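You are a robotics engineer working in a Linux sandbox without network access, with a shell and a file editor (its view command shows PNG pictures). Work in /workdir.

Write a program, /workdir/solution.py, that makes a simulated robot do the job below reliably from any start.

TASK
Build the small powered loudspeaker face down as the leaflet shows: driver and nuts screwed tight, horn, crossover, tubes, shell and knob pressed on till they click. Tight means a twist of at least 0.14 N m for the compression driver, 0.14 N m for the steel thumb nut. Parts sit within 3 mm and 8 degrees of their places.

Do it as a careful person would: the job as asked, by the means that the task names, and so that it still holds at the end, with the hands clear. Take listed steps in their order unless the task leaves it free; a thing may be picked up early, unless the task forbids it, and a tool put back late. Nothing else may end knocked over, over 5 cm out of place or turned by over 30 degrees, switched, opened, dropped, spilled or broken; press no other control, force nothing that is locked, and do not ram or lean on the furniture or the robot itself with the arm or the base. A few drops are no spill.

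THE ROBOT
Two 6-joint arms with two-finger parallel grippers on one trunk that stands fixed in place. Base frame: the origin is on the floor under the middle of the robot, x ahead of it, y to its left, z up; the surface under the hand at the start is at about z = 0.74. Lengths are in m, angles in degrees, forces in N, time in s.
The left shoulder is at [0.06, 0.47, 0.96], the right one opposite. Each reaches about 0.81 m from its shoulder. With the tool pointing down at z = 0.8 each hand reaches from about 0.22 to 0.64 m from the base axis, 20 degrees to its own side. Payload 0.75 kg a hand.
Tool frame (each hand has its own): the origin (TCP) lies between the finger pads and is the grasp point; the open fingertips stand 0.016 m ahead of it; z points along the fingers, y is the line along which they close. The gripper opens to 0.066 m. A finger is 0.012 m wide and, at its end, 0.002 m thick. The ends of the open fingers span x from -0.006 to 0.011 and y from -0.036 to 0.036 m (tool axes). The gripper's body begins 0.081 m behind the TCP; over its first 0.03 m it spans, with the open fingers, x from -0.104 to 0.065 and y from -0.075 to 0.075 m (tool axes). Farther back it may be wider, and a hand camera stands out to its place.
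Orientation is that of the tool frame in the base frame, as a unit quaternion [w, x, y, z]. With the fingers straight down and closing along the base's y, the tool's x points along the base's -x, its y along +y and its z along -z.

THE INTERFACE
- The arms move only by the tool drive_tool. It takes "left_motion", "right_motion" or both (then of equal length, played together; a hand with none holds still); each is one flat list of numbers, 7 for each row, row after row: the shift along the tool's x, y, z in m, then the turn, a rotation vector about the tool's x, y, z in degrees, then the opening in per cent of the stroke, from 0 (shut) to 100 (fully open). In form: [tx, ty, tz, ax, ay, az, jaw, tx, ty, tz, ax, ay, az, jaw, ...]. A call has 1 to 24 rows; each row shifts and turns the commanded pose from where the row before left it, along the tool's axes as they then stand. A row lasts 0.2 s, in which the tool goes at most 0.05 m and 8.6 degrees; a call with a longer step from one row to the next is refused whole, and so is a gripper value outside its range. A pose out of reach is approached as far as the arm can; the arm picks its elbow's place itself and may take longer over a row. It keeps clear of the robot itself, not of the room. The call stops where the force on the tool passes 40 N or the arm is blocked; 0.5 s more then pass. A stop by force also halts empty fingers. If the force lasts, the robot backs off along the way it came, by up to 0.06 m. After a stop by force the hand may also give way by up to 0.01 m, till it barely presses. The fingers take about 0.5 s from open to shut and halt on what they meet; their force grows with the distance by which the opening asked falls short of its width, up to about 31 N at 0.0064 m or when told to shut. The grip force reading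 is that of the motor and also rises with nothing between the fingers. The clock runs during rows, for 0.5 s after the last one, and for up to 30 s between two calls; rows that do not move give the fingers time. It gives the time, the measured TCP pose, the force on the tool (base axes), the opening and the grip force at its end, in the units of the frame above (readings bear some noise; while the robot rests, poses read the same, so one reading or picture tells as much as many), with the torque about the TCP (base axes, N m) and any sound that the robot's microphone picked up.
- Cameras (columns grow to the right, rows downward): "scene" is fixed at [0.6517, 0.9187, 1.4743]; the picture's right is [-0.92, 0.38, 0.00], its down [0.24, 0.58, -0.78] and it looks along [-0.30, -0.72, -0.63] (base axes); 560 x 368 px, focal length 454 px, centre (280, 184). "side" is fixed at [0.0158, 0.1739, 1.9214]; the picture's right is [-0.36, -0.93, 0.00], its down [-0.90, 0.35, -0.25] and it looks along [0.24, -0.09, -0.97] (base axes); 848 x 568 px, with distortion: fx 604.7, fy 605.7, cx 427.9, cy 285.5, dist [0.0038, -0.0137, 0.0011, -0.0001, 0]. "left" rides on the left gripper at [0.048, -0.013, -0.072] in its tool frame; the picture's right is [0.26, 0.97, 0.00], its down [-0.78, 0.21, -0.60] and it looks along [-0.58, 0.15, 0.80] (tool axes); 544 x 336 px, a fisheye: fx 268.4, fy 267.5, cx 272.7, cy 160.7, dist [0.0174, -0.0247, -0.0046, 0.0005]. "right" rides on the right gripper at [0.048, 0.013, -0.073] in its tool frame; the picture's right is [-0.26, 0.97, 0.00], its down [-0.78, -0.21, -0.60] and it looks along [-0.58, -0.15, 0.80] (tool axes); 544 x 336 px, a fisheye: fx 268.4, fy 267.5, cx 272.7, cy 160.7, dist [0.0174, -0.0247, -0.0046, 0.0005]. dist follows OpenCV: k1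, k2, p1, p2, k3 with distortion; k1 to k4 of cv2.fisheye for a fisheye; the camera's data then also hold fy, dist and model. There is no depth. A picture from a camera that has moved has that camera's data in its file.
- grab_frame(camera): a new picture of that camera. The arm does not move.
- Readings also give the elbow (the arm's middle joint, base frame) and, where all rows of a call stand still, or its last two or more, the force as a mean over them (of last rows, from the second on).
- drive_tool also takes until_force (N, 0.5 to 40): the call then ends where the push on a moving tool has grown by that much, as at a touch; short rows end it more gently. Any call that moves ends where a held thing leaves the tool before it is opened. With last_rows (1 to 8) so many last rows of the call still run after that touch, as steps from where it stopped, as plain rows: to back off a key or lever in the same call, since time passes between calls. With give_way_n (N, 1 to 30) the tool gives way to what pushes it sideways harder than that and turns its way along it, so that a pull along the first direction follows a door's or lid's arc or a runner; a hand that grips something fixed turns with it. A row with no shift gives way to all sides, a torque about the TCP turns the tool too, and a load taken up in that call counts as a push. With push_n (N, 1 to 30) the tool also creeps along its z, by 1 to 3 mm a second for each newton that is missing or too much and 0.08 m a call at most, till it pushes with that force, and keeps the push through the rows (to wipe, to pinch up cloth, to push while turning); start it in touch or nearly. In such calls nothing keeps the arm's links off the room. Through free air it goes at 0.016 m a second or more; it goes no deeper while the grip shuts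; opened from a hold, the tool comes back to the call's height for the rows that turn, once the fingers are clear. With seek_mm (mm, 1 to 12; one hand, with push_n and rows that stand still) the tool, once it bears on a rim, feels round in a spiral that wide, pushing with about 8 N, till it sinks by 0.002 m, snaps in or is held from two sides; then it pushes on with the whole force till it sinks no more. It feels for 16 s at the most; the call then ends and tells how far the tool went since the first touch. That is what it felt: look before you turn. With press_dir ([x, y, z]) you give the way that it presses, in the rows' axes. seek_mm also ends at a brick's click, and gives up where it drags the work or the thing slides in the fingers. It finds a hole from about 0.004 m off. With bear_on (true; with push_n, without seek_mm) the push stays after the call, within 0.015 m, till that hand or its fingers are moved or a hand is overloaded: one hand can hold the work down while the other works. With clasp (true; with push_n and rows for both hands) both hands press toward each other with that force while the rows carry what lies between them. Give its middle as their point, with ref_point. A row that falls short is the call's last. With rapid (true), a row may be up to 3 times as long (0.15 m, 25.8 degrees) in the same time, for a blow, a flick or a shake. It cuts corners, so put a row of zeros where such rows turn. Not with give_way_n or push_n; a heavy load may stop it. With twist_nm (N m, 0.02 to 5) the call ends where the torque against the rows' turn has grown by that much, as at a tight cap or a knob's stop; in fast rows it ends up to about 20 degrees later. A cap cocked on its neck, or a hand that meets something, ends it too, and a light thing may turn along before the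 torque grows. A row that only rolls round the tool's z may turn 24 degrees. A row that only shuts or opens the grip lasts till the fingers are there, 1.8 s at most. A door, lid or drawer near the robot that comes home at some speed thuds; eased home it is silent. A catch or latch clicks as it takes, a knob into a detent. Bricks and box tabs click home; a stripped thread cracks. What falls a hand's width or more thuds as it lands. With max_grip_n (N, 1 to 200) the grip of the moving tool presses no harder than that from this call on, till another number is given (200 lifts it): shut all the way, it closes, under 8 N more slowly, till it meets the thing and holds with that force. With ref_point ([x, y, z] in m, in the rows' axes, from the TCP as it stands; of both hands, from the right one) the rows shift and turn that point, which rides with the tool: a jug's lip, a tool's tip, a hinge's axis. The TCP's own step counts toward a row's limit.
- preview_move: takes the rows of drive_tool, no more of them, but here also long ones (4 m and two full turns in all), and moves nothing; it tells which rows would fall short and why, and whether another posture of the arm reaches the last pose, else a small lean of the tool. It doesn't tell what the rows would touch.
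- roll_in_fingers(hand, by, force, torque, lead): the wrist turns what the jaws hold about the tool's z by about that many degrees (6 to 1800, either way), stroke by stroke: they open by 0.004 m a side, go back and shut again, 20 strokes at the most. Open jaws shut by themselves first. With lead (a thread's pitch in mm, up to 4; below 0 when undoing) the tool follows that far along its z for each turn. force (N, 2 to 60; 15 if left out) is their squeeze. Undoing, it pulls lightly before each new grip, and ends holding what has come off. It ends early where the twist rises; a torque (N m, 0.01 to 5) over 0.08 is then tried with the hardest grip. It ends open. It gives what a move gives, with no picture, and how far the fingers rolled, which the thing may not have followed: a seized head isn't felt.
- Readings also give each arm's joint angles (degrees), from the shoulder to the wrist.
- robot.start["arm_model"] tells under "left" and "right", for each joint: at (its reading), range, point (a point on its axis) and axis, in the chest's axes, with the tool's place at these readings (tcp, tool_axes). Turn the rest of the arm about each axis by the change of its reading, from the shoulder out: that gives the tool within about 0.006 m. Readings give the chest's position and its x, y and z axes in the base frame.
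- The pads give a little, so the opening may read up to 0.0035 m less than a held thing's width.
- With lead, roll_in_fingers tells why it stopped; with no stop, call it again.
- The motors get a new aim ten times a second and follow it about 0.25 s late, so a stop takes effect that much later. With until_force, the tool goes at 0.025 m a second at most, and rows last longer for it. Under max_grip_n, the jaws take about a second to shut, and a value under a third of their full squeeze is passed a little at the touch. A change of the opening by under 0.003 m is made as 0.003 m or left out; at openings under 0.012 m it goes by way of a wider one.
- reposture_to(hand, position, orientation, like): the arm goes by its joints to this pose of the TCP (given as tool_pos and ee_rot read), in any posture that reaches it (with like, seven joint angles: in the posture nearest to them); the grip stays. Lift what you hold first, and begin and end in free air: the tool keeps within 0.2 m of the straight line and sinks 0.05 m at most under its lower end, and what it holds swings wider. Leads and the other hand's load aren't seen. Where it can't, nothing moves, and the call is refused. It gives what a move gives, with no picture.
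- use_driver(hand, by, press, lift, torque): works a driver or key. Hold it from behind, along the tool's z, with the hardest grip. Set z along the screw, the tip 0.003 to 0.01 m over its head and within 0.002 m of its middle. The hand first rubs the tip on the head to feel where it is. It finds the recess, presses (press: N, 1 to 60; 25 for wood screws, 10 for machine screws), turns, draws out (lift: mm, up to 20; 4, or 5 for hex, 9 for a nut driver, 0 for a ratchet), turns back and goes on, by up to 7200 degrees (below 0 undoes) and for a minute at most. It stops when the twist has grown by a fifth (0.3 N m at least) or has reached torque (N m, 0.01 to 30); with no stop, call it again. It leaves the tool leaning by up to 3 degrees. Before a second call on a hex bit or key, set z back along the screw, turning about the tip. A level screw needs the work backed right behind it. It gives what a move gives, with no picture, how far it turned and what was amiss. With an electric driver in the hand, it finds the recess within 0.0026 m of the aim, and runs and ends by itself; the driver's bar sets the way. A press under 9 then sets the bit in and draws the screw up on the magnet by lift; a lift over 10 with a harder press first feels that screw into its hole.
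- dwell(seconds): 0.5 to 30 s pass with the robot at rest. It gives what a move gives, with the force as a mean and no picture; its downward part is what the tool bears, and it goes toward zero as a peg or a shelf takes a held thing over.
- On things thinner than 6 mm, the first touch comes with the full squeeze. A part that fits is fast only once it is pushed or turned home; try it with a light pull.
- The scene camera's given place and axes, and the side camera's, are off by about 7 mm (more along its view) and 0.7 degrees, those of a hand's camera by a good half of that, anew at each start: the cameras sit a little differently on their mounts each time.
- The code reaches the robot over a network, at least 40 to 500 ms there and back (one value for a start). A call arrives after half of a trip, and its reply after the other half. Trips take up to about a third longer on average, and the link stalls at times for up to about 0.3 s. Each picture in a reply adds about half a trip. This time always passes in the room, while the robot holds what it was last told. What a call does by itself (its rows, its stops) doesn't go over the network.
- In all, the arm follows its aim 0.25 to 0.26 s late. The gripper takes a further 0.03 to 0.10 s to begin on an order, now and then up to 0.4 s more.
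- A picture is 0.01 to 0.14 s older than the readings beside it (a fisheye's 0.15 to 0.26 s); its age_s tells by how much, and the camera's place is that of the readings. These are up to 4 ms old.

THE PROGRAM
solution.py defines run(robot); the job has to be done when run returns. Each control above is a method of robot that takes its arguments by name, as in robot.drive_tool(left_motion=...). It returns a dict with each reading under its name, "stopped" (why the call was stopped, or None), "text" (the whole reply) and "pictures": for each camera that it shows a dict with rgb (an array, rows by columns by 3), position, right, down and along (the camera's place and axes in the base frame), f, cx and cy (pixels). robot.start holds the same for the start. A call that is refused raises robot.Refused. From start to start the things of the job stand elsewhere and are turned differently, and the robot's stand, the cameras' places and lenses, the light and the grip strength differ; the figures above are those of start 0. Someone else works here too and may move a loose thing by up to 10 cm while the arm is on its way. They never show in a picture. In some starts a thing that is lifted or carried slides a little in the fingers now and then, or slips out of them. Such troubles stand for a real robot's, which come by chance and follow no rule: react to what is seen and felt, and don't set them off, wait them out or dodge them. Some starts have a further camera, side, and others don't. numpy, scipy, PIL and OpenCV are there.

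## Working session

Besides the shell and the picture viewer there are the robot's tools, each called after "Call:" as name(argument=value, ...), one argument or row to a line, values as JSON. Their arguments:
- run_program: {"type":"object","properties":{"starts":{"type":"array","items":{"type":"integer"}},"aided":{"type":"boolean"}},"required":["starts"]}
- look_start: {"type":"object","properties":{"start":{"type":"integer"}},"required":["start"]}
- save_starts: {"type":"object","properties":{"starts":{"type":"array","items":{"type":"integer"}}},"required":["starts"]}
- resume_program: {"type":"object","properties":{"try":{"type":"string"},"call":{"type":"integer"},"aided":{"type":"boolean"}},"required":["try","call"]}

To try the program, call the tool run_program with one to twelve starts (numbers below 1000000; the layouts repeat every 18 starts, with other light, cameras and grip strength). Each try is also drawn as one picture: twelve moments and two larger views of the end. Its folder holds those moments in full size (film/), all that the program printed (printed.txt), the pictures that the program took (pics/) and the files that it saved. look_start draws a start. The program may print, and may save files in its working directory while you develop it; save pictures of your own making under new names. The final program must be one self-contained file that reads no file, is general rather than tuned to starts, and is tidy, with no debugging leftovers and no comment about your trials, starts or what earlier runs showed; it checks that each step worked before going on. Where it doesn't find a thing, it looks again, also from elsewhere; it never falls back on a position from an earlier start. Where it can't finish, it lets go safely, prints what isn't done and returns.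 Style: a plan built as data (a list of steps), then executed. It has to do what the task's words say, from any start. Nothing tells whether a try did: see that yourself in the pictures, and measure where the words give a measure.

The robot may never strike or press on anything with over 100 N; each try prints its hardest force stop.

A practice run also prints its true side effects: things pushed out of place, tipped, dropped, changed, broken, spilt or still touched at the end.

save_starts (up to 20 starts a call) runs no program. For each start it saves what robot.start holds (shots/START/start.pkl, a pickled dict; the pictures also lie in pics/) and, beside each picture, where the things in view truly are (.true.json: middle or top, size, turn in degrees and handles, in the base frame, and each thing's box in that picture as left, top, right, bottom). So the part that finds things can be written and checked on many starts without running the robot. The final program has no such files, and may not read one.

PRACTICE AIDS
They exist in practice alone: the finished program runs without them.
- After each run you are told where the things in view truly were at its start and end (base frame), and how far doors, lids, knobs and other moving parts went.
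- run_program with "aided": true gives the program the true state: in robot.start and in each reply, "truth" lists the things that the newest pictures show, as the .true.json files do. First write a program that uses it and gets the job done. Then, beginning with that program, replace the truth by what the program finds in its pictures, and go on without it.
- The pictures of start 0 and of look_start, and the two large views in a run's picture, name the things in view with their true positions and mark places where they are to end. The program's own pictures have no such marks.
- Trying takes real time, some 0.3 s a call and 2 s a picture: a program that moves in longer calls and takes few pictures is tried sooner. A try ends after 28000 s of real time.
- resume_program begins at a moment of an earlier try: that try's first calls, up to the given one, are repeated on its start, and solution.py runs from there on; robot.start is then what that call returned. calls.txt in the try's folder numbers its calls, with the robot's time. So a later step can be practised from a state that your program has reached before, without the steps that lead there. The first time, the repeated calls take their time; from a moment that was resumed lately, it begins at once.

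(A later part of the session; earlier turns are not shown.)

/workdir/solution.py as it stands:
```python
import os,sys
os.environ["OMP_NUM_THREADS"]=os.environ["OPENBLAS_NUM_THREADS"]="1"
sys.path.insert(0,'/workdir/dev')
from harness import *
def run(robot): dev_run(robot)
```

```bash
cd /workdir; L=runs/031_start141/log.txt; grep -n "TROUBLE\|^carry\|^drag\|^restation\|^unblock\|^found\|^struck" $L | head -24 | cut -c1-170; echo; L=runs/031_start140/log.txt;  grep -n "TROUBLE\|^carry\|^drag\|^restation\|^unblock\|^found\|^struck" $L | sed -n 15,30p | cut -c1-170; grep "^149" /tmp/fz_a.txt
```

```text
31:found baffle (444.0,56.0,740.0) yaw -72.0 tilt 0.0
48:found shell (395.1,457.5,740.0) yaw 55.4 tilt 0.0
51:found amplifier (581.7,-370.6,740.0) yaw -90.1 tilt 0.0
53:found woofer (519.2,-166.9,740.0) yaw 1.4 tilt 0.0
55:found crossover (299.2,-286.9,740.0) yaw -0.2 tilt 0.0
60:found horn (334.2,-162.8,740.0) yaw 142.1 tilt 0.0
65:found driver (361.8,-316.4,740.0) yaw 0.0 tilt 0.0
82:found tube (294.3,134.8,753.3) yaw 121.9 tilt 90.0
83:found tube (443.0,-422.6,753.3) yaw 163.3 tilt 90.0
88:found nut (294.6,-35.7,740.0) yaw 0.0 tilt 0.0
89:found nut (288.1,88.0,740.0) yaw 0.0 tilt 0.0
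90:found nut (237.8,35.0,740.0) yaw 0.0 tilt 0.0
91:found nut (248.5,-269.5,740.0) yaw 0.0 tilt 0.0
93:found knob (228.0,-126.6,740.0) yaw 0.0 tilt 0.0
132:restation woofer
133:carry Leg(left tube tilt 2 from (294.0,135.2,753.2) yaw 122.0 tilt 90.0 to (554.8,372.1,753.3) yaw -100.0 tilt 90.0 cost 0.3 last=False)
154:carry Leg(left nut tilt 8 from (294.1,-35.1,740.0) yaw 0.0 tilt 0.0 to (475.0,300.0,740.0) yaw -30.0 tilt 0.0 cost 0.7 last=False)
176:carry Leg(left nut tilt 8 from (287.9,87.7,740.0) yaw -0.0 tilt 0.0 to (565.0,435.0,740.0) yaw -15.0 tilt 0.0 cost 0.3 last=False)
197:carry Leg(left nut tilt 0 from (237.6,35.4,740.0) yaw -0.0 tilt 0.0 to (310.0,270.0,740.0) yaw 60.0 tilt 0.0 cost 0.7 last=False)
220:drag Leg(left baffle tilt 16 from (444.1,76.0,739.9) yaw -90.2 tilt 0.0 to (300.1,61.0,739.9) yaw -90.2 tilt 0.0 cost 2.0 last=True)
235:carry Leg(right woofer tilt 32 from (514.5,-165.3,739.9) yaw 0.2 tilt 0.0 to (305.9,133.3,759.9) yaw 0.2 tilt 0.0 cost 5.8 last=True)
239:TROUBLE woofer the woofer is not where it was
250:struck off woofer 0.08
257:found woofer (472.1,-209.8,740.0) yaw -0.4 tilt 0.0

132:restation woofer
133:carry Leg(right tube tilt 2 from (325.3,-56.0,753.3) yaw 57.9 tilt 90.0 to (488.7,-308.8,753.3) yaw -60.0 tilt 90.0 cost 1.4 last=False)
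154:carry Leg(left tube tilt 42 from (242.1,-42.3,753.2) yaw 32.0 tilt 90.0 to (340.0,300.0,740.0) yaw -105.0 tilt 0.0 cost 7.1 last=False)
178:carry Leg(left nut tilt 0 from (337.2,53.5,740.0) yaw -0.0 tilt 0.0 to (595.0,510.0,740.0) yaw -135.0 tilt 0.0 cost 0.5 last=False)
198:carry Leg(left nut tilt 0 from (307.9,130.7,740.0) yaw -0.0 tilt 0.0 to (415.0,270.0,740.0) yaw 45.0 tilt 0.0 cost 0.3 last=False)
218:drag Leg(left baffle tilt 0 from (484.4,70.9,739.9) yaw -91.7 tilt 0.0 to (364.4,55.9,739.9) yaw -81.7 tilt 0.0 cost 0.2 last=True)
222:TROUBLE woofer the baffle is not where it was
233:struck off baffle 0.03
236:found baffle (404.6,104.6,740.0) yaw -90.8 tilt 0.0
250:restation woofer
251:carry Leg(right nut tilt 0 from (358.4,-118.5,740.0) yaw 0.0 tilt 0.0 to (550.0,-270.0,740.0) yaw 30.0 tilt 0.0 cost 0.1 last=False)
270:carry Leg(right knob tilt 0 from (449.8,-113.6,739.8) yaw -0.0 tilt 0.0 to (505.0,-345.0,740.0) yaw 75.0 tilt 0.0 cost 0.3 last=False)
290:drag Leg(left baffle tilt 0 from (404.6,104.8,739.9) yaw -90.8 tilt 0.1 to (344.6,-0.2,739.9) yaw -90.8 tilt 0.1 cost 0.1 last=True)
305:carry Leg(right woofer tilt 24 from (574.5,-160.5,739.9) yaw 84.5 tilt 0.0 to (353.0,74.4,759.9) yaw 0.1 tilt 0.0 cost 2.2 last=True)
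343:carry Leg(left nut tilt 0 from (596.4,509.3,740.0) yaw -135.0 tilt 0.0 to (303.7,125.8,763.8) yaw -44.6 tilt 0.1 cost 0.5 last=True)
472:carry Leg(right nut tilt 16 from (401.2,-321.2,740.0) yaw 0.0 tilt 0.0 to (396.5,32.4,763.6) yaw 91.8 tilt 0.1 cost 2.0 last=True)
149 5 FAIL amplifier plate: there is no way to bring the amplifier 33s | wooR32/32> horR0/0> tubR2/2> nutL8/8> nutR32/32> knoR0/0> ~bafL16/16 wooR8/8 nutL8/8 (l279) nutL0/0> nutR24/24 (r319) [drop crossover (520.8,-406.7,740.0) yaw -87.6 tilt 0.0] croR0/0 horR0/0 driR0/0 (r330) tubR2/2> [drop tube (472.1,-339.7,753.3) yaw 119.1 tilt 90.0] tubR50/40 tubR50/40 tubR40/50> tubR50/40 sheL32/32 [move amplifier (730.3,-432.1,740.0) yaw 147.4 tilt 0.0] !there is no way to bring the amplifier! !there is no way to bring the amplifier!
```

```bash
cd /workdir; L=runs/031_start142/log.txt; a=$(grep -n "CHECKPOINT.*amplifier" $L | cut -d: -f1); b=$(grep -n "CHECKPOINT.*first plate" $L | cut -d: -f1); sed -n "$a,${b}p" $L | grep -v "drive_tool" | cut -c1-200 | head -120
```

```text
CHECKPOINT 789 amplifier plate
fit amplifier plate
carry Leg(right amplifier tilt 32 from (579.4,-367.2,740.2) yaw 19.2 tilt 0.2 to (401.8,47.0,842.0) yaw -89.5 tilt 0.1 cost 8.2 last=True)
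  #792 look right 0.0s ampl:0.75/190[0,-2,1,0d]
  #794 look right 0.0s ampl:0.77/289[0,-2,1,0d]
  #799 look right 0.1s ampl:0.76/357[-1,-2,1,-0d tilt 0/1]
seat right amplifier plate (0.0,0.0,82.0) yaw 0.0 tilt 0.0
  #803 look right 0.8s ampl:0.57/328[3,6,9,-0d tilt 1/1] shel:0.86/187[-0,-0,-0,0d]
  #805 look right 0.8s ampl:0.48/328[3,6,9,0d tilt 0/1] shel:0.88/231[-0,-0,-0,0d]
  #807 look right 0.7s ampl:0.49/327[3,7,9,0d tilt 1/1] shel:0.85/211[0,0,-0,0d]
  aligned? [-1.8  2.6 25.9  0.8  0.7  0.2]
  #809 look right 0.6s ampl:0.49/328[4,6,9,-0d tilt 0/2] shel:0.87/217[0,0,-0,0d]
  #811 look right 0.6s ampl:0.49/328[4,6,9,0d tilt 0/2] shel:0.86/219[0,0,-0,0d]
  aligned? [-0.4  0.7 26.4  0.1  0.3  0.1]
  #814 look right 0.9s ampl:0.49/327[4,7,9,-0d tilt 2/0] shel:0.86/215[0,1,-0,0d]
  entered? [-1.5  2.1 25.3  2.1  1.1  0.3]
  #817 look right 0.7s ampl:0.47/327[4,6,9,0d tilt 0/2] shel:0.86/215[0,0,-0,0d]
  #819 look right 0.9s ampl:0.48/327[3,6,9,-0d tilt 0/2] shel:0.86/220[0,0,-0,0d]
  #821 look right 0.7s ampl:0.48/326[3,6,9,-0d tilt 1/1] shel:0.85/213[0,0,-0,0d]
  aligned? [-1.5  1.9 25.7  0.6  0.8  0.5]
  #823 look right 0.7s ampl:0.45/326[3,6,9,-0d tilt 1/2] shel:0.87/225[0,0,-0,0d]
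  #825 look right 0.7s ampl:0.47/326[3,6,9,0d tilt 0/2] shel:0.88/223[0,1,-0,0d]
  aligned? [ 0.6  0.6 26.  -0.1  0.2  0. ]
  #828 look right 0.9s ampl:0.48/328[4,7,9,0d tilt 2/0] shel:0.88/225[0,-0,-0,0d]
  entered? [-1.1  2.6 24.8  2.1  0.8  0.3]
  #831 look right 0.9s ampl:0.49/329[3,6,8,0d tilt 1/2] shel:0.86/223[0,-0,-0,0d]
  #833 look right 0.7s ampl:0.45/328[3,6,8,0d tilt 0/1] shel:0.88/224[0,-0,-0,0d] knob:0.89/6[-1,-0,0]
  #835 look right 0.7s ampl:0.46/328[3,6,8,-0d tilt 0/1] shel:0.88/224[0,-0,-0,0d] knob:0.91/6[-1,-0,0]
  aligned? [-0.6  0.7 25.   0.3  0.6 -0.1]
  #837 look right 0.7s ampl:0.48/330[3,6,8,-0d tilt 1/2] shel:0.88/225[0,-0,-0,0d] knob:0.90/6[-1,-0,0]
  #839 look right 0.7s ampl:0.48/330[3,6,9,0d tilt 0/2] shel:0.89/224[0,-0,-0,0d] knob:0.90/7[-1,-0,0]
  aligned? [ 0.3  0.5 25.5  0.   0.5 -0.1]
  #842 look right 0.9s ampl:0.48/333[3,7,8,0d tilt 1/0] shel:0.88/287[1,-0,-0,0d] knob:0.79/8[-1,-0,0]
  entered? [ 0.1  0.6 24.7  1.3  0.6 -0. ]
  #845 look right 0.8s ampl:0.48/332[4,6,8,-0d tilt 1/2] shel:0.88/224[1,-0,-0,0d] knob:0.91/8[-1,-0,0]
  #847 look right 0.7s ampl:0.44/331[3,6,8,0d tilt 0/2] shel:0.82/286[0,-0,-0,0d] knob:0.87/11[-1,-0,0]
  #849 look right 0.8s ampl:0.44/330[3,6,8,0d tilt 0/2] shel:0.76/288[1,-0,-0,0d] knob:0.77/14[-1,-1,0]
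  aligned? [ 0.4  0.1 24.9  0.3  0.  -0.1]
  #852 look right 0.9s ampl:0.48/333[3,7,8,0d tilt 1/1] shel:0.76/285[1,-0,-0,0d] knob:0.85/12[-1,-1,0]
  entered? [-0.2  0.8 24.6  1.   0.6  0.3]
  #855 look right 0.9s ampl:0.48/331[3,6,8,0d tilt 1/2] shel:0.77/284[1,-0,-0,0d] knob:0.77/10[-1,-1,0]
TROUBLE amplifier plate the amplifier does not go in
release 
  #857 look right 0.7s ampl:0.47/331[3,7,8,-1d tilt 4/6] shel:0.88/283[1,-0,-0,0d] knob:0.83/21[-1,-1,0]
lay right (640.0,-135.0,740.0) yaw -45.0 tilt 0.0
  #861 look right 0.2s ampl:0.42/333[-2,6,8,-1d tilt 2/3] baff:0.63/106[0,-0,-0,0d] shel:0.73/23[0,-0,-0,0d]
let_go: held vs anchor [ 0.   0.   9.2  0.5 -0.2  0.1]
  #866 look right 0.2s baff:0.79/215[-1,0,-0,1d] shel:0.96/61[-0,0,-0,0d] ampl:0.82/236[0,-0,1,0d] nut:0.73/6[-1,-0,0]
take_stock _
  #871 look right 0.1s ampl:0.75/253[1,-1,0,0d] nut:0.91/22[-1,-0,0]
  #873 look right 0.4s baff:0.78/155[-0,0,-0,0d] shel:0.73/145[-0,0,-0,0d] ampl:0.79/219[1,-1,0,0d]
  #875 look right 0.1s baff:0.33/8[-1,0,-0,0d] shel:0.81/71[-0,1,-0,0d] ampl:0.77/274[1,-1,1,0d] nut:0.87/18[-1,-0,0]
  #878 look left 1.0s baff:0.57/60[1,-1,-0,0d] shel:0.77/409[1,-1,-0,0d] woof:0.76/42[0,-0,-1,-0d] cros:0.64/11[-0,-1,0,1d] horn:0.40/7[0,-1,0,-0d] driv:0.72/19[0,-1,-0] nut:0.76/14[1,-1,-0] nut:0.77/
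  #880 look left 0.5s baff:0.83/437[1,-1,-0,0d] shel:0.82/495[1,-0,-0,0d] cros:0.36/11[-0,-1,0,1d] tube:0.54/21[1,-0,-0] nut:0.41/9[1,-0,-0] nut:0.85/18[-0,1,-0]
  #883 look right 0.5s baff:0.67/350[1,-0,-0,0d] shel:0.87/523[1,-0,-0,0d] cros:0.80/72[0,-0,0,1d] horn:0.90/9[1,-1,0,-0d] ampl:0.78/103[1,-1,1,0d]
  #885 look right 0.4s baff:0.46/86[1,-0,-0,0d] shel:0.72/364[1,-0,-0,0d] woof:0.72/148[1,0,-1,-0d] cros:0.50/112[-0,-0,0,0d] nut:0.82/18[1,0,-0] ampl:0.80/159[1,-1,1,0d] knob:0.80/17[-1,0,0] nut:0.90
fit amplifier plate
carry Leg(right amplifier tilt 32 from (645.7,-139.7,740.0) yaw -44.8 tilt 0.1 to (403.2,48.6,841.7) yaw -89.9 tilt 0.4 cost 9.4 last=True)
  #887 look right 0.3s baff:0.86/230[1,-0,-0,0d] shel:0.93/97[1,-0,-0,0d] ampl:0.81/245[1,-1,1,0d] nut:0.80/26[-1,-0,0]
  #889 look right 0.2s ampl:0.78/287[1,-1,0,0d] baff:0.79/210[0,-0,-0,0d] shel:0.96/58[1,-0,-0,0d]
  #893 look right 0.3s ampl:0.75/360[1,-1,0,0d tilt 1/1] baff:0.80/198[0,-0,-0,0d] shel:0.85/55[1,-0,-0,0d]
seat right amplifier plate (0.0,0.0,82.0) yaw 0.0 tilt 0.0
  #897 look right 0.6s ampl:0.85/358[0,-0,1,-0d tilt 1/1] shel:0.88/233[1,-0,-0,0d]
  #899 look right 0.5s ampl:0.84/358[-0,-0,0,0d tilt 0/0] shel:0.85/208[1,-0,-0,0d]
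  #901 look right 0.6s ampl:0.86/359[-0,-0,-0,0d tilt 1/1] shel:0.93/166[1,-0,-0,0d]
  aligned? [ 2.2 -0.  13.6  0.1 -0.4  0. ]
  #903 look right 0.5s ampl:0.85/358[-0,0,0,-0d tilt 0/0] shel:0.87/221[1,-0,-0,0d]
  #905 look right 0.6s ampl:0.86/359[-0,0,0,0d tilt 1/1] shel:0.88/176[1,-0,-0,0d]
  aligned? [ 0.7 -0.2 18.  -0.1 -0.2  0.2]
  #908 look right 0.7s ampl:0.85/356[-0,-0,0,-1d tilt 1/1] shel:0.87/177[1,1,-0,0d]
  entered? [ 2.3 -1.8  3.4 -0.4 -0.7  0.2]
let_go: held vs anchor [ 0.5  0.3  1.3  0.3 -0.  -0.1]
  #915 look right 1.1s shel:0.84/259[-0,0,-0,0d] ampl:0.90/238[1,-0,0,0d]
  inspect 0.9 [-0.2  0.5  1.  -0.   0.4 -0. ]
CHECKPOINT 915 first plate nut
```

```bash
cd /workdir; for L in runs/0{21,22,23,24,30,31}_start*/log.txt; do awk -v f=$(echo $L | cut -d/ -f2) '/^carry|^drag/{last=$0} /TROUBLE.*not where it was/{w=1; t=$0; l=last} w&&/^found/{split(l,a," "); print f, a[3], a[7], "->", $2, $3; w=0} /^fit|^restation/{if(w){print f,t,"(no new find)"}; w=0}' $L; done
```

```text
021_start19 tube (246.6,-71.9,753.1) -> shell (440.8,374.4,740.0)
021_start25 knob (336.3,-148.5,739.9) -> knob (432.4,-138.3,757.0)
022_start25 nut (340.7,315.7,740.0) -> baffle (414.9,77.2,740.0)
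022_start29 woofer (486.4,-247.0,739.9) -> woofer (581.1,-236.7,740.0)
022_start30 woofer (460.9,-450.1,739.8) -> woofer (495.3,-524.3,740.0)
022_start30 nut (708.8,240.6,740.0) -> nut (717.7,244.4,740.0)
022_start31 TROUBLE woofer the woofer is not where it was (no new find)
022_start34 nut (386.3,231.4,740.0) -> nut (451.4,235.1,740.0)
022_start34 nut (400.2,326.4,750.5) -> nut (406.9,347.0,750.5)
023_start54 TROUBLE second plate nut the nut is not where it was (no new find)
023_start54 nut (339.6,28.2,875.0) -> nut (340.7,27.7,877.0)
023_start55 TROUBLE volume knob the knob is not where it was (no new find)
023_start57 tube (336.9,18.7,753.2) -> tube (277.1,15.9,753.3)
023_start59 knob (482.3,-127.1,740.0) -> knob (508.9,-79.5,740.0)
023_start59 woofer (605.4,-475.0,740.1) -> woofer (594.8,-460.6,740.0)
023_start59 TROUBLE rear shell the shell is not where it was (no new find)
023_start61 TROUBLE rear shell the knob is not where it was (no new find)
023_start62 nut (352.9,4.2,862.5) -> nut (808.7,200.9,750.5)
024_start103 woofer (497.7,-144.7,740.0) -> woofer (519.2,-203.3,740.0)
024_start104 tube (325.1,-56.8,753.3) -> tube (299.5,-139.8,753.3)
024_start107 TROUBLE first woofer nut the nut is not where it was (no new find)
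024_start107 nut (414.1,-285.2,740.1) -> nut (467.4,-266.3,740.0)
024_start108 nut (234.0,340.1,740.0) -> baffle (472.7,15.9,740.0)
024_start109 nut (300.1,-82.6,740.0) -> nut (270.4,-14.5,740.0)
024_start110 knob (368.9,75.5,739.8) -> knob (313.0,106.1,740.0)
030_start133 tube (312.1,-207.4,753.3) -> tube (331.5,-286.7,753.3)
031_start139 TROUBLE woofer the woofer is not where it was (no new find)
031_start140 baffle (484.4,70.9,739.9) -> baffle (404.6,104.6,740.0)
031_start141 woofer (514.5,-165.3,739.9) -> woofer (472.1,-209.8,740.0)
031_start142 TROUBLE volume knob the knob is not where it was (no new find)
```

```bash
cd /workdir; L=runs/031_start137/log.txt; a=$(grep -n "CHECKPOINT.*crossover" $L | cut -d: -f1); b=$(grep -n "CHECKPOINT.*horn" $L | cut -d: -f1); sed -n "$a,${b}p" $L | cut -c1-215 | sed -n 14,75p
```

```text
  #353 t=646.5 drive_tool {'right_motion': 24} pos=[0.3941, -0.1309, 0.8297] F=[-2.4, -2.1, -0.5] M=[-0.02, 0.01, -0.01] w=0.0234 g=33.0  
  #354 t=649.5 drive_tool {'right_motion': 12} pos=[0.4012, 0.0113, 0.8188] F=[-0.2, -1.1, 0.6] M=[0.04, 0.03, -0.01] w=0.0234 g=32.7  
  #355 look right 0.5s cros:0.44/351[1,0,0,-0d tilt 0/0] baff:0.75/516[1,0,-0,0d] woof:0.79/327[1,0,-1,0d] nut:0.78/43[1,1,-0] shel:0.81/31[2,4,0,-0d] horn:0.56/25[1,0,1,-0d] tube:0.78/49[1,1,0] nut:0.84/24[0,1,0]
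  #356 t=651.6 drive_tool {'right_motion': 4} pos=[0.4014, 0.0125, 0.8111] F=[-0.1, 0.9, 0.8] M=[-0.02, 0.05, 0.03] w=0.0234 g=32.8  
  #357 look right 0.6s cros:0.45/353[1,1,0,0d tilt 1/1] baff:0.71/634[1,0,-0,0d] woof:0.78/410[1,0,-1,0d] nut:0.79/55[1,1,0] shel:0.72/27[2,4,0,-0d] horn:0.55/17[1,0,1,-0d] tube:0.76/48[1,1,0] nut:0.67/18[0,1,0]
  #358 t=654.1 drive_tool {'right_motion': 6} pos=[0.3999, 0.0116, 0.7979] F=[-1.7, -3.1, -0.2] M=[-0.05, -0.01, -0.03] w=0.0234 g=32.7  
  #359 look right 0.6s cros:0.44/353[1,1,0,0d tilt 0/1] baff:0.65/514[1,0,-0,0d] woof:0.74/380[1,0,-1,0d] nut:0.78/56[1,1,-0] shel:0.00/7[2,4,0,-0d] horn:0.63/14[1,0,1,-0d] tube:0.79/43[1,1,0] nut:0.50/7[0,1,0]
  aligned? [-1.1 -0.4  9.3  0.   0.1  0.1]
  #360 t=656.2 drive_tool {'right_motion': 4} pos=[0.4005, 0.0148, 0.8111] F=[0.5, 1.8, -2.0] M=[-0.01, -0.02, -0.11] w=0.0234 g=33.0  
  #361 look right 0.6s cros:0.41/354[2,1,0,0d tilt 0/0] baff:0.71/620[1,0,-0,0d] woof:0.78/408[1,0,-1,0d] nut:0.78/55[1,1,-0] shel:0.77/27[2,4,0,-0d] horn:0.67/18[1,0,1,-0d] tube:0.79/42[1,1,0] nut:0.80/20[0,1,0]
  #362 t=658.8 drive_tool {'right_motion': 6} pos=[0.3989, 0.0114, 0.7969] F=[-0.7, 0.7, 1.4] M=[-0.02, -0.01, 0.02] w=0.0234 g=32.3  
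  #363 look right 0.6s cros:0.43/356[1,0,0,-0d tilt 0/1] baff:0.64/493[1,0,-0,0d] woof:0.76/369[1,1,-1,0d] nut:0.77/56[1,1,-0] horn:0.56/17[1,0,1,-0d] tube:0.80/41[1,1,0] nut:0.54/7[0,1,0]
  aligned? [-1.5  1.   8.2  0.2  0.1 -0.2]
  #364 t=661.0 drive_tool {'right_motion': 4} pos=[0.3996, 0.0136, 0.8091] F=[-0.2, 0.5, -2.1] M=[0.04, 0.03, -0.01] w=0.0234 g=32.7  
  #365 look right 0.6s cros:0.42/354[1,1,0,-0d tilt 0/1] baff:0.70/601[1,0,-0,0d] woof:0.79/406[1,1,-1,0d] nut:0.80/55[1,1,-0] shel:0.65/22[2,4,0,-0d] horn:0.58/20[1,0,1,-0d] tube:0.81/43[1,1,0] nut:0.66/18[0,1,0]
  #366 t=663.3 drive_tool {'right_motion': 5} pos=[0.3986, 0.0131, 0.7992] F=[0.0, 1.3, 0.7] M=[-0.04, -0.01, -0.01] w=0.0234 g=33.1  
  #367 look right 0.6s cros:0.44/355[1,0,-0,0d tilt 0/1] baff:0.66/493[1,0,-0,0d] woof:0.77/389[1,1,-1,0d] nut:0.77/54[1,1,-0] shel:0.00/11[2,4,0,-0d] horn:0.67/13[1,0,1,-0d] tube:0.86/40[1,1,0] nut:0.54/7[0,1,0]
  aligned? [ 0.6  0.6 10.8 -0.   0.1  0.3]
  #368 t=666.0 drive_tool {'right_motion': 7} pos=[0.3985, 0.0135, 0.7927] F=[-4.0, -4.3, 5.5] M=[0.05, -0.02, 0.02] w=0.023 g=33.1  
  #369 t=667.6 drive_tool {'right_motion': 5} pos=[0.3987, 0.0137, 0.7927] F=[-3.1, -1.8, 8.3] M=[-0.11, 0.05, 0.02] w=0.023 g=33.0  
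  #370 look right 0.8s cros:0.45/345[1,1,0,-0d tilt 4/5] baff:0.62/470[1,0,-0,-0d] woof:0.76/355[2,1,-1,-0d] nut:0.74/50[1,1,-0] horn:0.67/8[1,0,1,-0d] tube:0.85/30[1,1,0]
  #371 t=670.1 drive_tool {'right_motion': 5} pos=[0.3988, 0.0138, 0.7927] F=[-1.7, -1.9, 7.4] M=[-0.02, -0.01, 0.05] w=0.023 g=33.0  
  entered? [ 1.3 -0.6  4.3 -4.5 -0.3  0.8]
  #372 t=671.5 drive_tool {'right_motion': 4} pos=[0.3995, 0.0148, 0.7932] F=[-4.9, -7.8, 6.5] M=[-0.07, -0.12, 0.21] w=0.023 g=33.6  
  #373 t=673.1 drive_tool {'right_motion': 5} pos=[0.3996, 0.015, 0.7931] F=[-4.4, -4.8, 15.4] M=[-0.23, -0.06, 0.0] w=0.023 g=33.3  
  pushed 8.0 0.0
  #374 t=674.7 drive_tool {'right_motion': 5} pos=[0.3996, 0.0151, 0.793] F=[-6.5, -5.9, 19.5] M=[-0.07, -0.13, -0.03] w=0.023 g=33.2  
  pushed 13.0 -0.1
  #375 t=676.3 drive_tool {'right_motion': 5} pos=[0.3997, 0.0151, 0.793] F=[-4.6, -3.3, 20.4] M=[-0.19, -0.07, 0.0] w=0.023 g=33.3  
  pushed 17.0 -0.1
  #376 t=677.9 drive_tool {'right_motion': 5} pos=[0.3997, 0.0153, 0.7929] F=[-4.3, -3.8, 24.8] M=[-0.21, -0.07, 0.12] w=0.023 g=33.6  
  pushed 21.0 -0.2
  #377 t=679.5 drive_tool {'right_motion': 5} pos=[0.3997, 0.0153, 0.7928] F=[-4.2, -4.5, 25.6] M=[-0.14, -0.19, -0.02] w=0.023 g=32.9  
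  pushed 25.0 -0.3
  #378 t=681.1 drive_tool {'right_motion': 5} pos=[0.3996, 0.0154, 0.7925] F=[-4.4, -5.0, 25.7] M=[-0.08, -0.1, 0.13] w=0.023 g=33.0  
  pushed 28.0 -0.6
  #379 t=682.7 drive_tool {'right_motion': 5} pos=[0.3996, 0.0154, 0.7924] F=[-4.1, -5.2, 27.9] M=[-0.03, -0.12, -0.04] w=0.023 g=32.5  
  pushed 31.0 -0.7
  #380 t=684.3 drive_tool {'right_motion': 5} pos=[0.3997, 0.0152, 0.7927] F=[-3.1, -4.2, 6.6] M=[-0.05, -0.1, 0.12] w=0.023 g=32.7  
let_go: held vs anchor [ 2.1  0.2  3.7  0.1 -0.1  0.1]
  #381 t=685.3 drive_tool {'right_motion': 1, 'max_grip_n': 200} pos=[0.4015, 0.0139, 0.7885] F=[0.8, 0.6, 0.0] M=[-0.01, 0.0, 0.0] w=0.036 g=0.1  
  #382 t=687.1 drive_tool {'right_motion': 6} pos=[0.3926, 0.0111, 0.8302] F=[2.8, 3.4, 0.1] M=[0.01, -0.03, 0.08] w=0.036 g=0.1  
  #383 look right 0.7s baff:0.76/480[1,1,-0,0d] woof:0.77/368[1,0,-1,0d] cros:0.32/370[1,1,-1,0d tilt 4/6] nut:0.80/32[1,1,-0] shel:0.84/33[2,4,0,-0d] horn:0.60/60[1,0,1,-0d] tube:0.73/86[1,1,0] nut:0.85/32[0,1,0]
  inspect 0.32 [ 1.8  0.1  2.8 -3.1  2.3  1.4]
  #384 t=693.5 drive_tool {'right_motion': 24} pos=[0.3253, -0.3289, 0.9837] F=[2.1, 0.8, -0.3] M=[0.0, -0.01, 0.03] w=0.036 g=0.0  
  #385 t=696.6 drive_tool {'right_motion': 13} pos=[0.328, -0.4382, 1.0404] F=[0.1, 0.3, -1.3] M=[0.01, -0.03, 0.03] w=0.036 g=0.0  
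  #386 t=700.5 drive_tool {'left_motion': 16} pos=[0.373, 0.0239, 0.8591] F=[-0.9, 2.4, 0.4] M=[0.01, 0.0, -0.02] w=0.0659 g=0.1  
  #387 look left 0.3s baff:0.79/762[1,1,-0,-0d] woof:0.79/405[1,0,-1,-0d] cros:0.82/306[1,1,0,0d tilt 6/6] nut:0.71/31[1,1,-0] nut:0.78/36[1,0,-0] shel:0.95/42[2,4,0,-0d] horn:0.77/105[1,0,1,-0d]
  inspect 0.82 [ 1.8 -0.2  4.3 -4.   4.5  1.2]
  #388 t=705.1 drive_tool {'left_motion': 17} pos=[0.3251, 0.4334, 1.0387] F=[0.8, -0.4, -0.4] M=[0.02, -0.01, 0.05] w=0.0659 g=0.1  
  #389 t=709.1 drive_tool {'right_motion': 17} pos=[0.3783, -0.029, 0.8603] F=[-2.2, -2.0, -0.2] M=[0.0, 0.02, -0.04] w=0.0659 g=0.1  
  #390 look right 0.3s baff:0.83/850[1,1,-0,-0d] woof:0.80/226[1,0,-1,-0d] cros:0.59/317[1,1,0,0d tilt 7/6] nut:0.71/31[1,0,-0] shel:0.78/59[2,4,0,-0d]
  inspect 0.82 [ 1.5 -0.3  4.4 -4.2  5.5  1.4]
  #391 t=713.7 drive_tool {'right_motion': 17} pos=[0.335, -0.4362, 1.0414] F=[-0.1, 0.7, -1.1] M=[0.03, -0.03, -0.02] w=0.0659 g=0.1  
  #392 t=717.5 drive_tool {'left_motion': 16} pos=[0.3987, 0.0467, 0.8635] F=[-1.9, 2.1, -0.1] M=[0.03, -0.03, 0.01] w=0.0659 g=0.1  
  #393 look left 0.3s baff:0.86/668[1,1,-0,-0d] woof:0.80/187[1,0,-1,-0d] cros:0.66/228[1,1,0,0d tilt 6/6] nut:0.65/35[1,0,-0] ampl:0.74/76[1,-1,1,-0d] horn:0.83/54[1,0,1,-0d] tube:0.89/75[1,1,0] knob:0.78/14[0,1,0]
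TROUBLE crossover the crossover is not on its site
release 
  #394 t=719.6 drive_tool {'left_motion': 5} pos=[0.3967, 0.0517, 0.8933] F=[0.8, -2.0, -0.9] M=[0.02, 0.01, -0.03] w=0.0659 g=0.2  
  #395 t=721.0 drive_tool {'left_motion': 4} pos=[0.396, 0.0531, 0.9208] F=[-0.2, 0.0, -1.9] M=[-0.04, -0.01, -0.01] w=0.0659 g=0.0  
take_stock _
  #396 t=723.2 drive_tool {'left_motion': 8} pos=[0.3612, 0.0431, 0.9562] F=[-1.7, 3.1, -0.7] M=[0.0, -0.02, -0.02] w=0.0659 g=0.1  
```

```bash
cd /workdir && python3 dev/build.py && wc -l solution.py && diff solution.py old/solution_031_untested.py && echo same; df -h /workdir | tail -1; ls runs | tail -5
```

```text
2652 lines
2651 solution.py
same
/dev/vda        252G   32G   50G  40% /
031_start141
031_start142
031_start143
031_start144
031_start145
```

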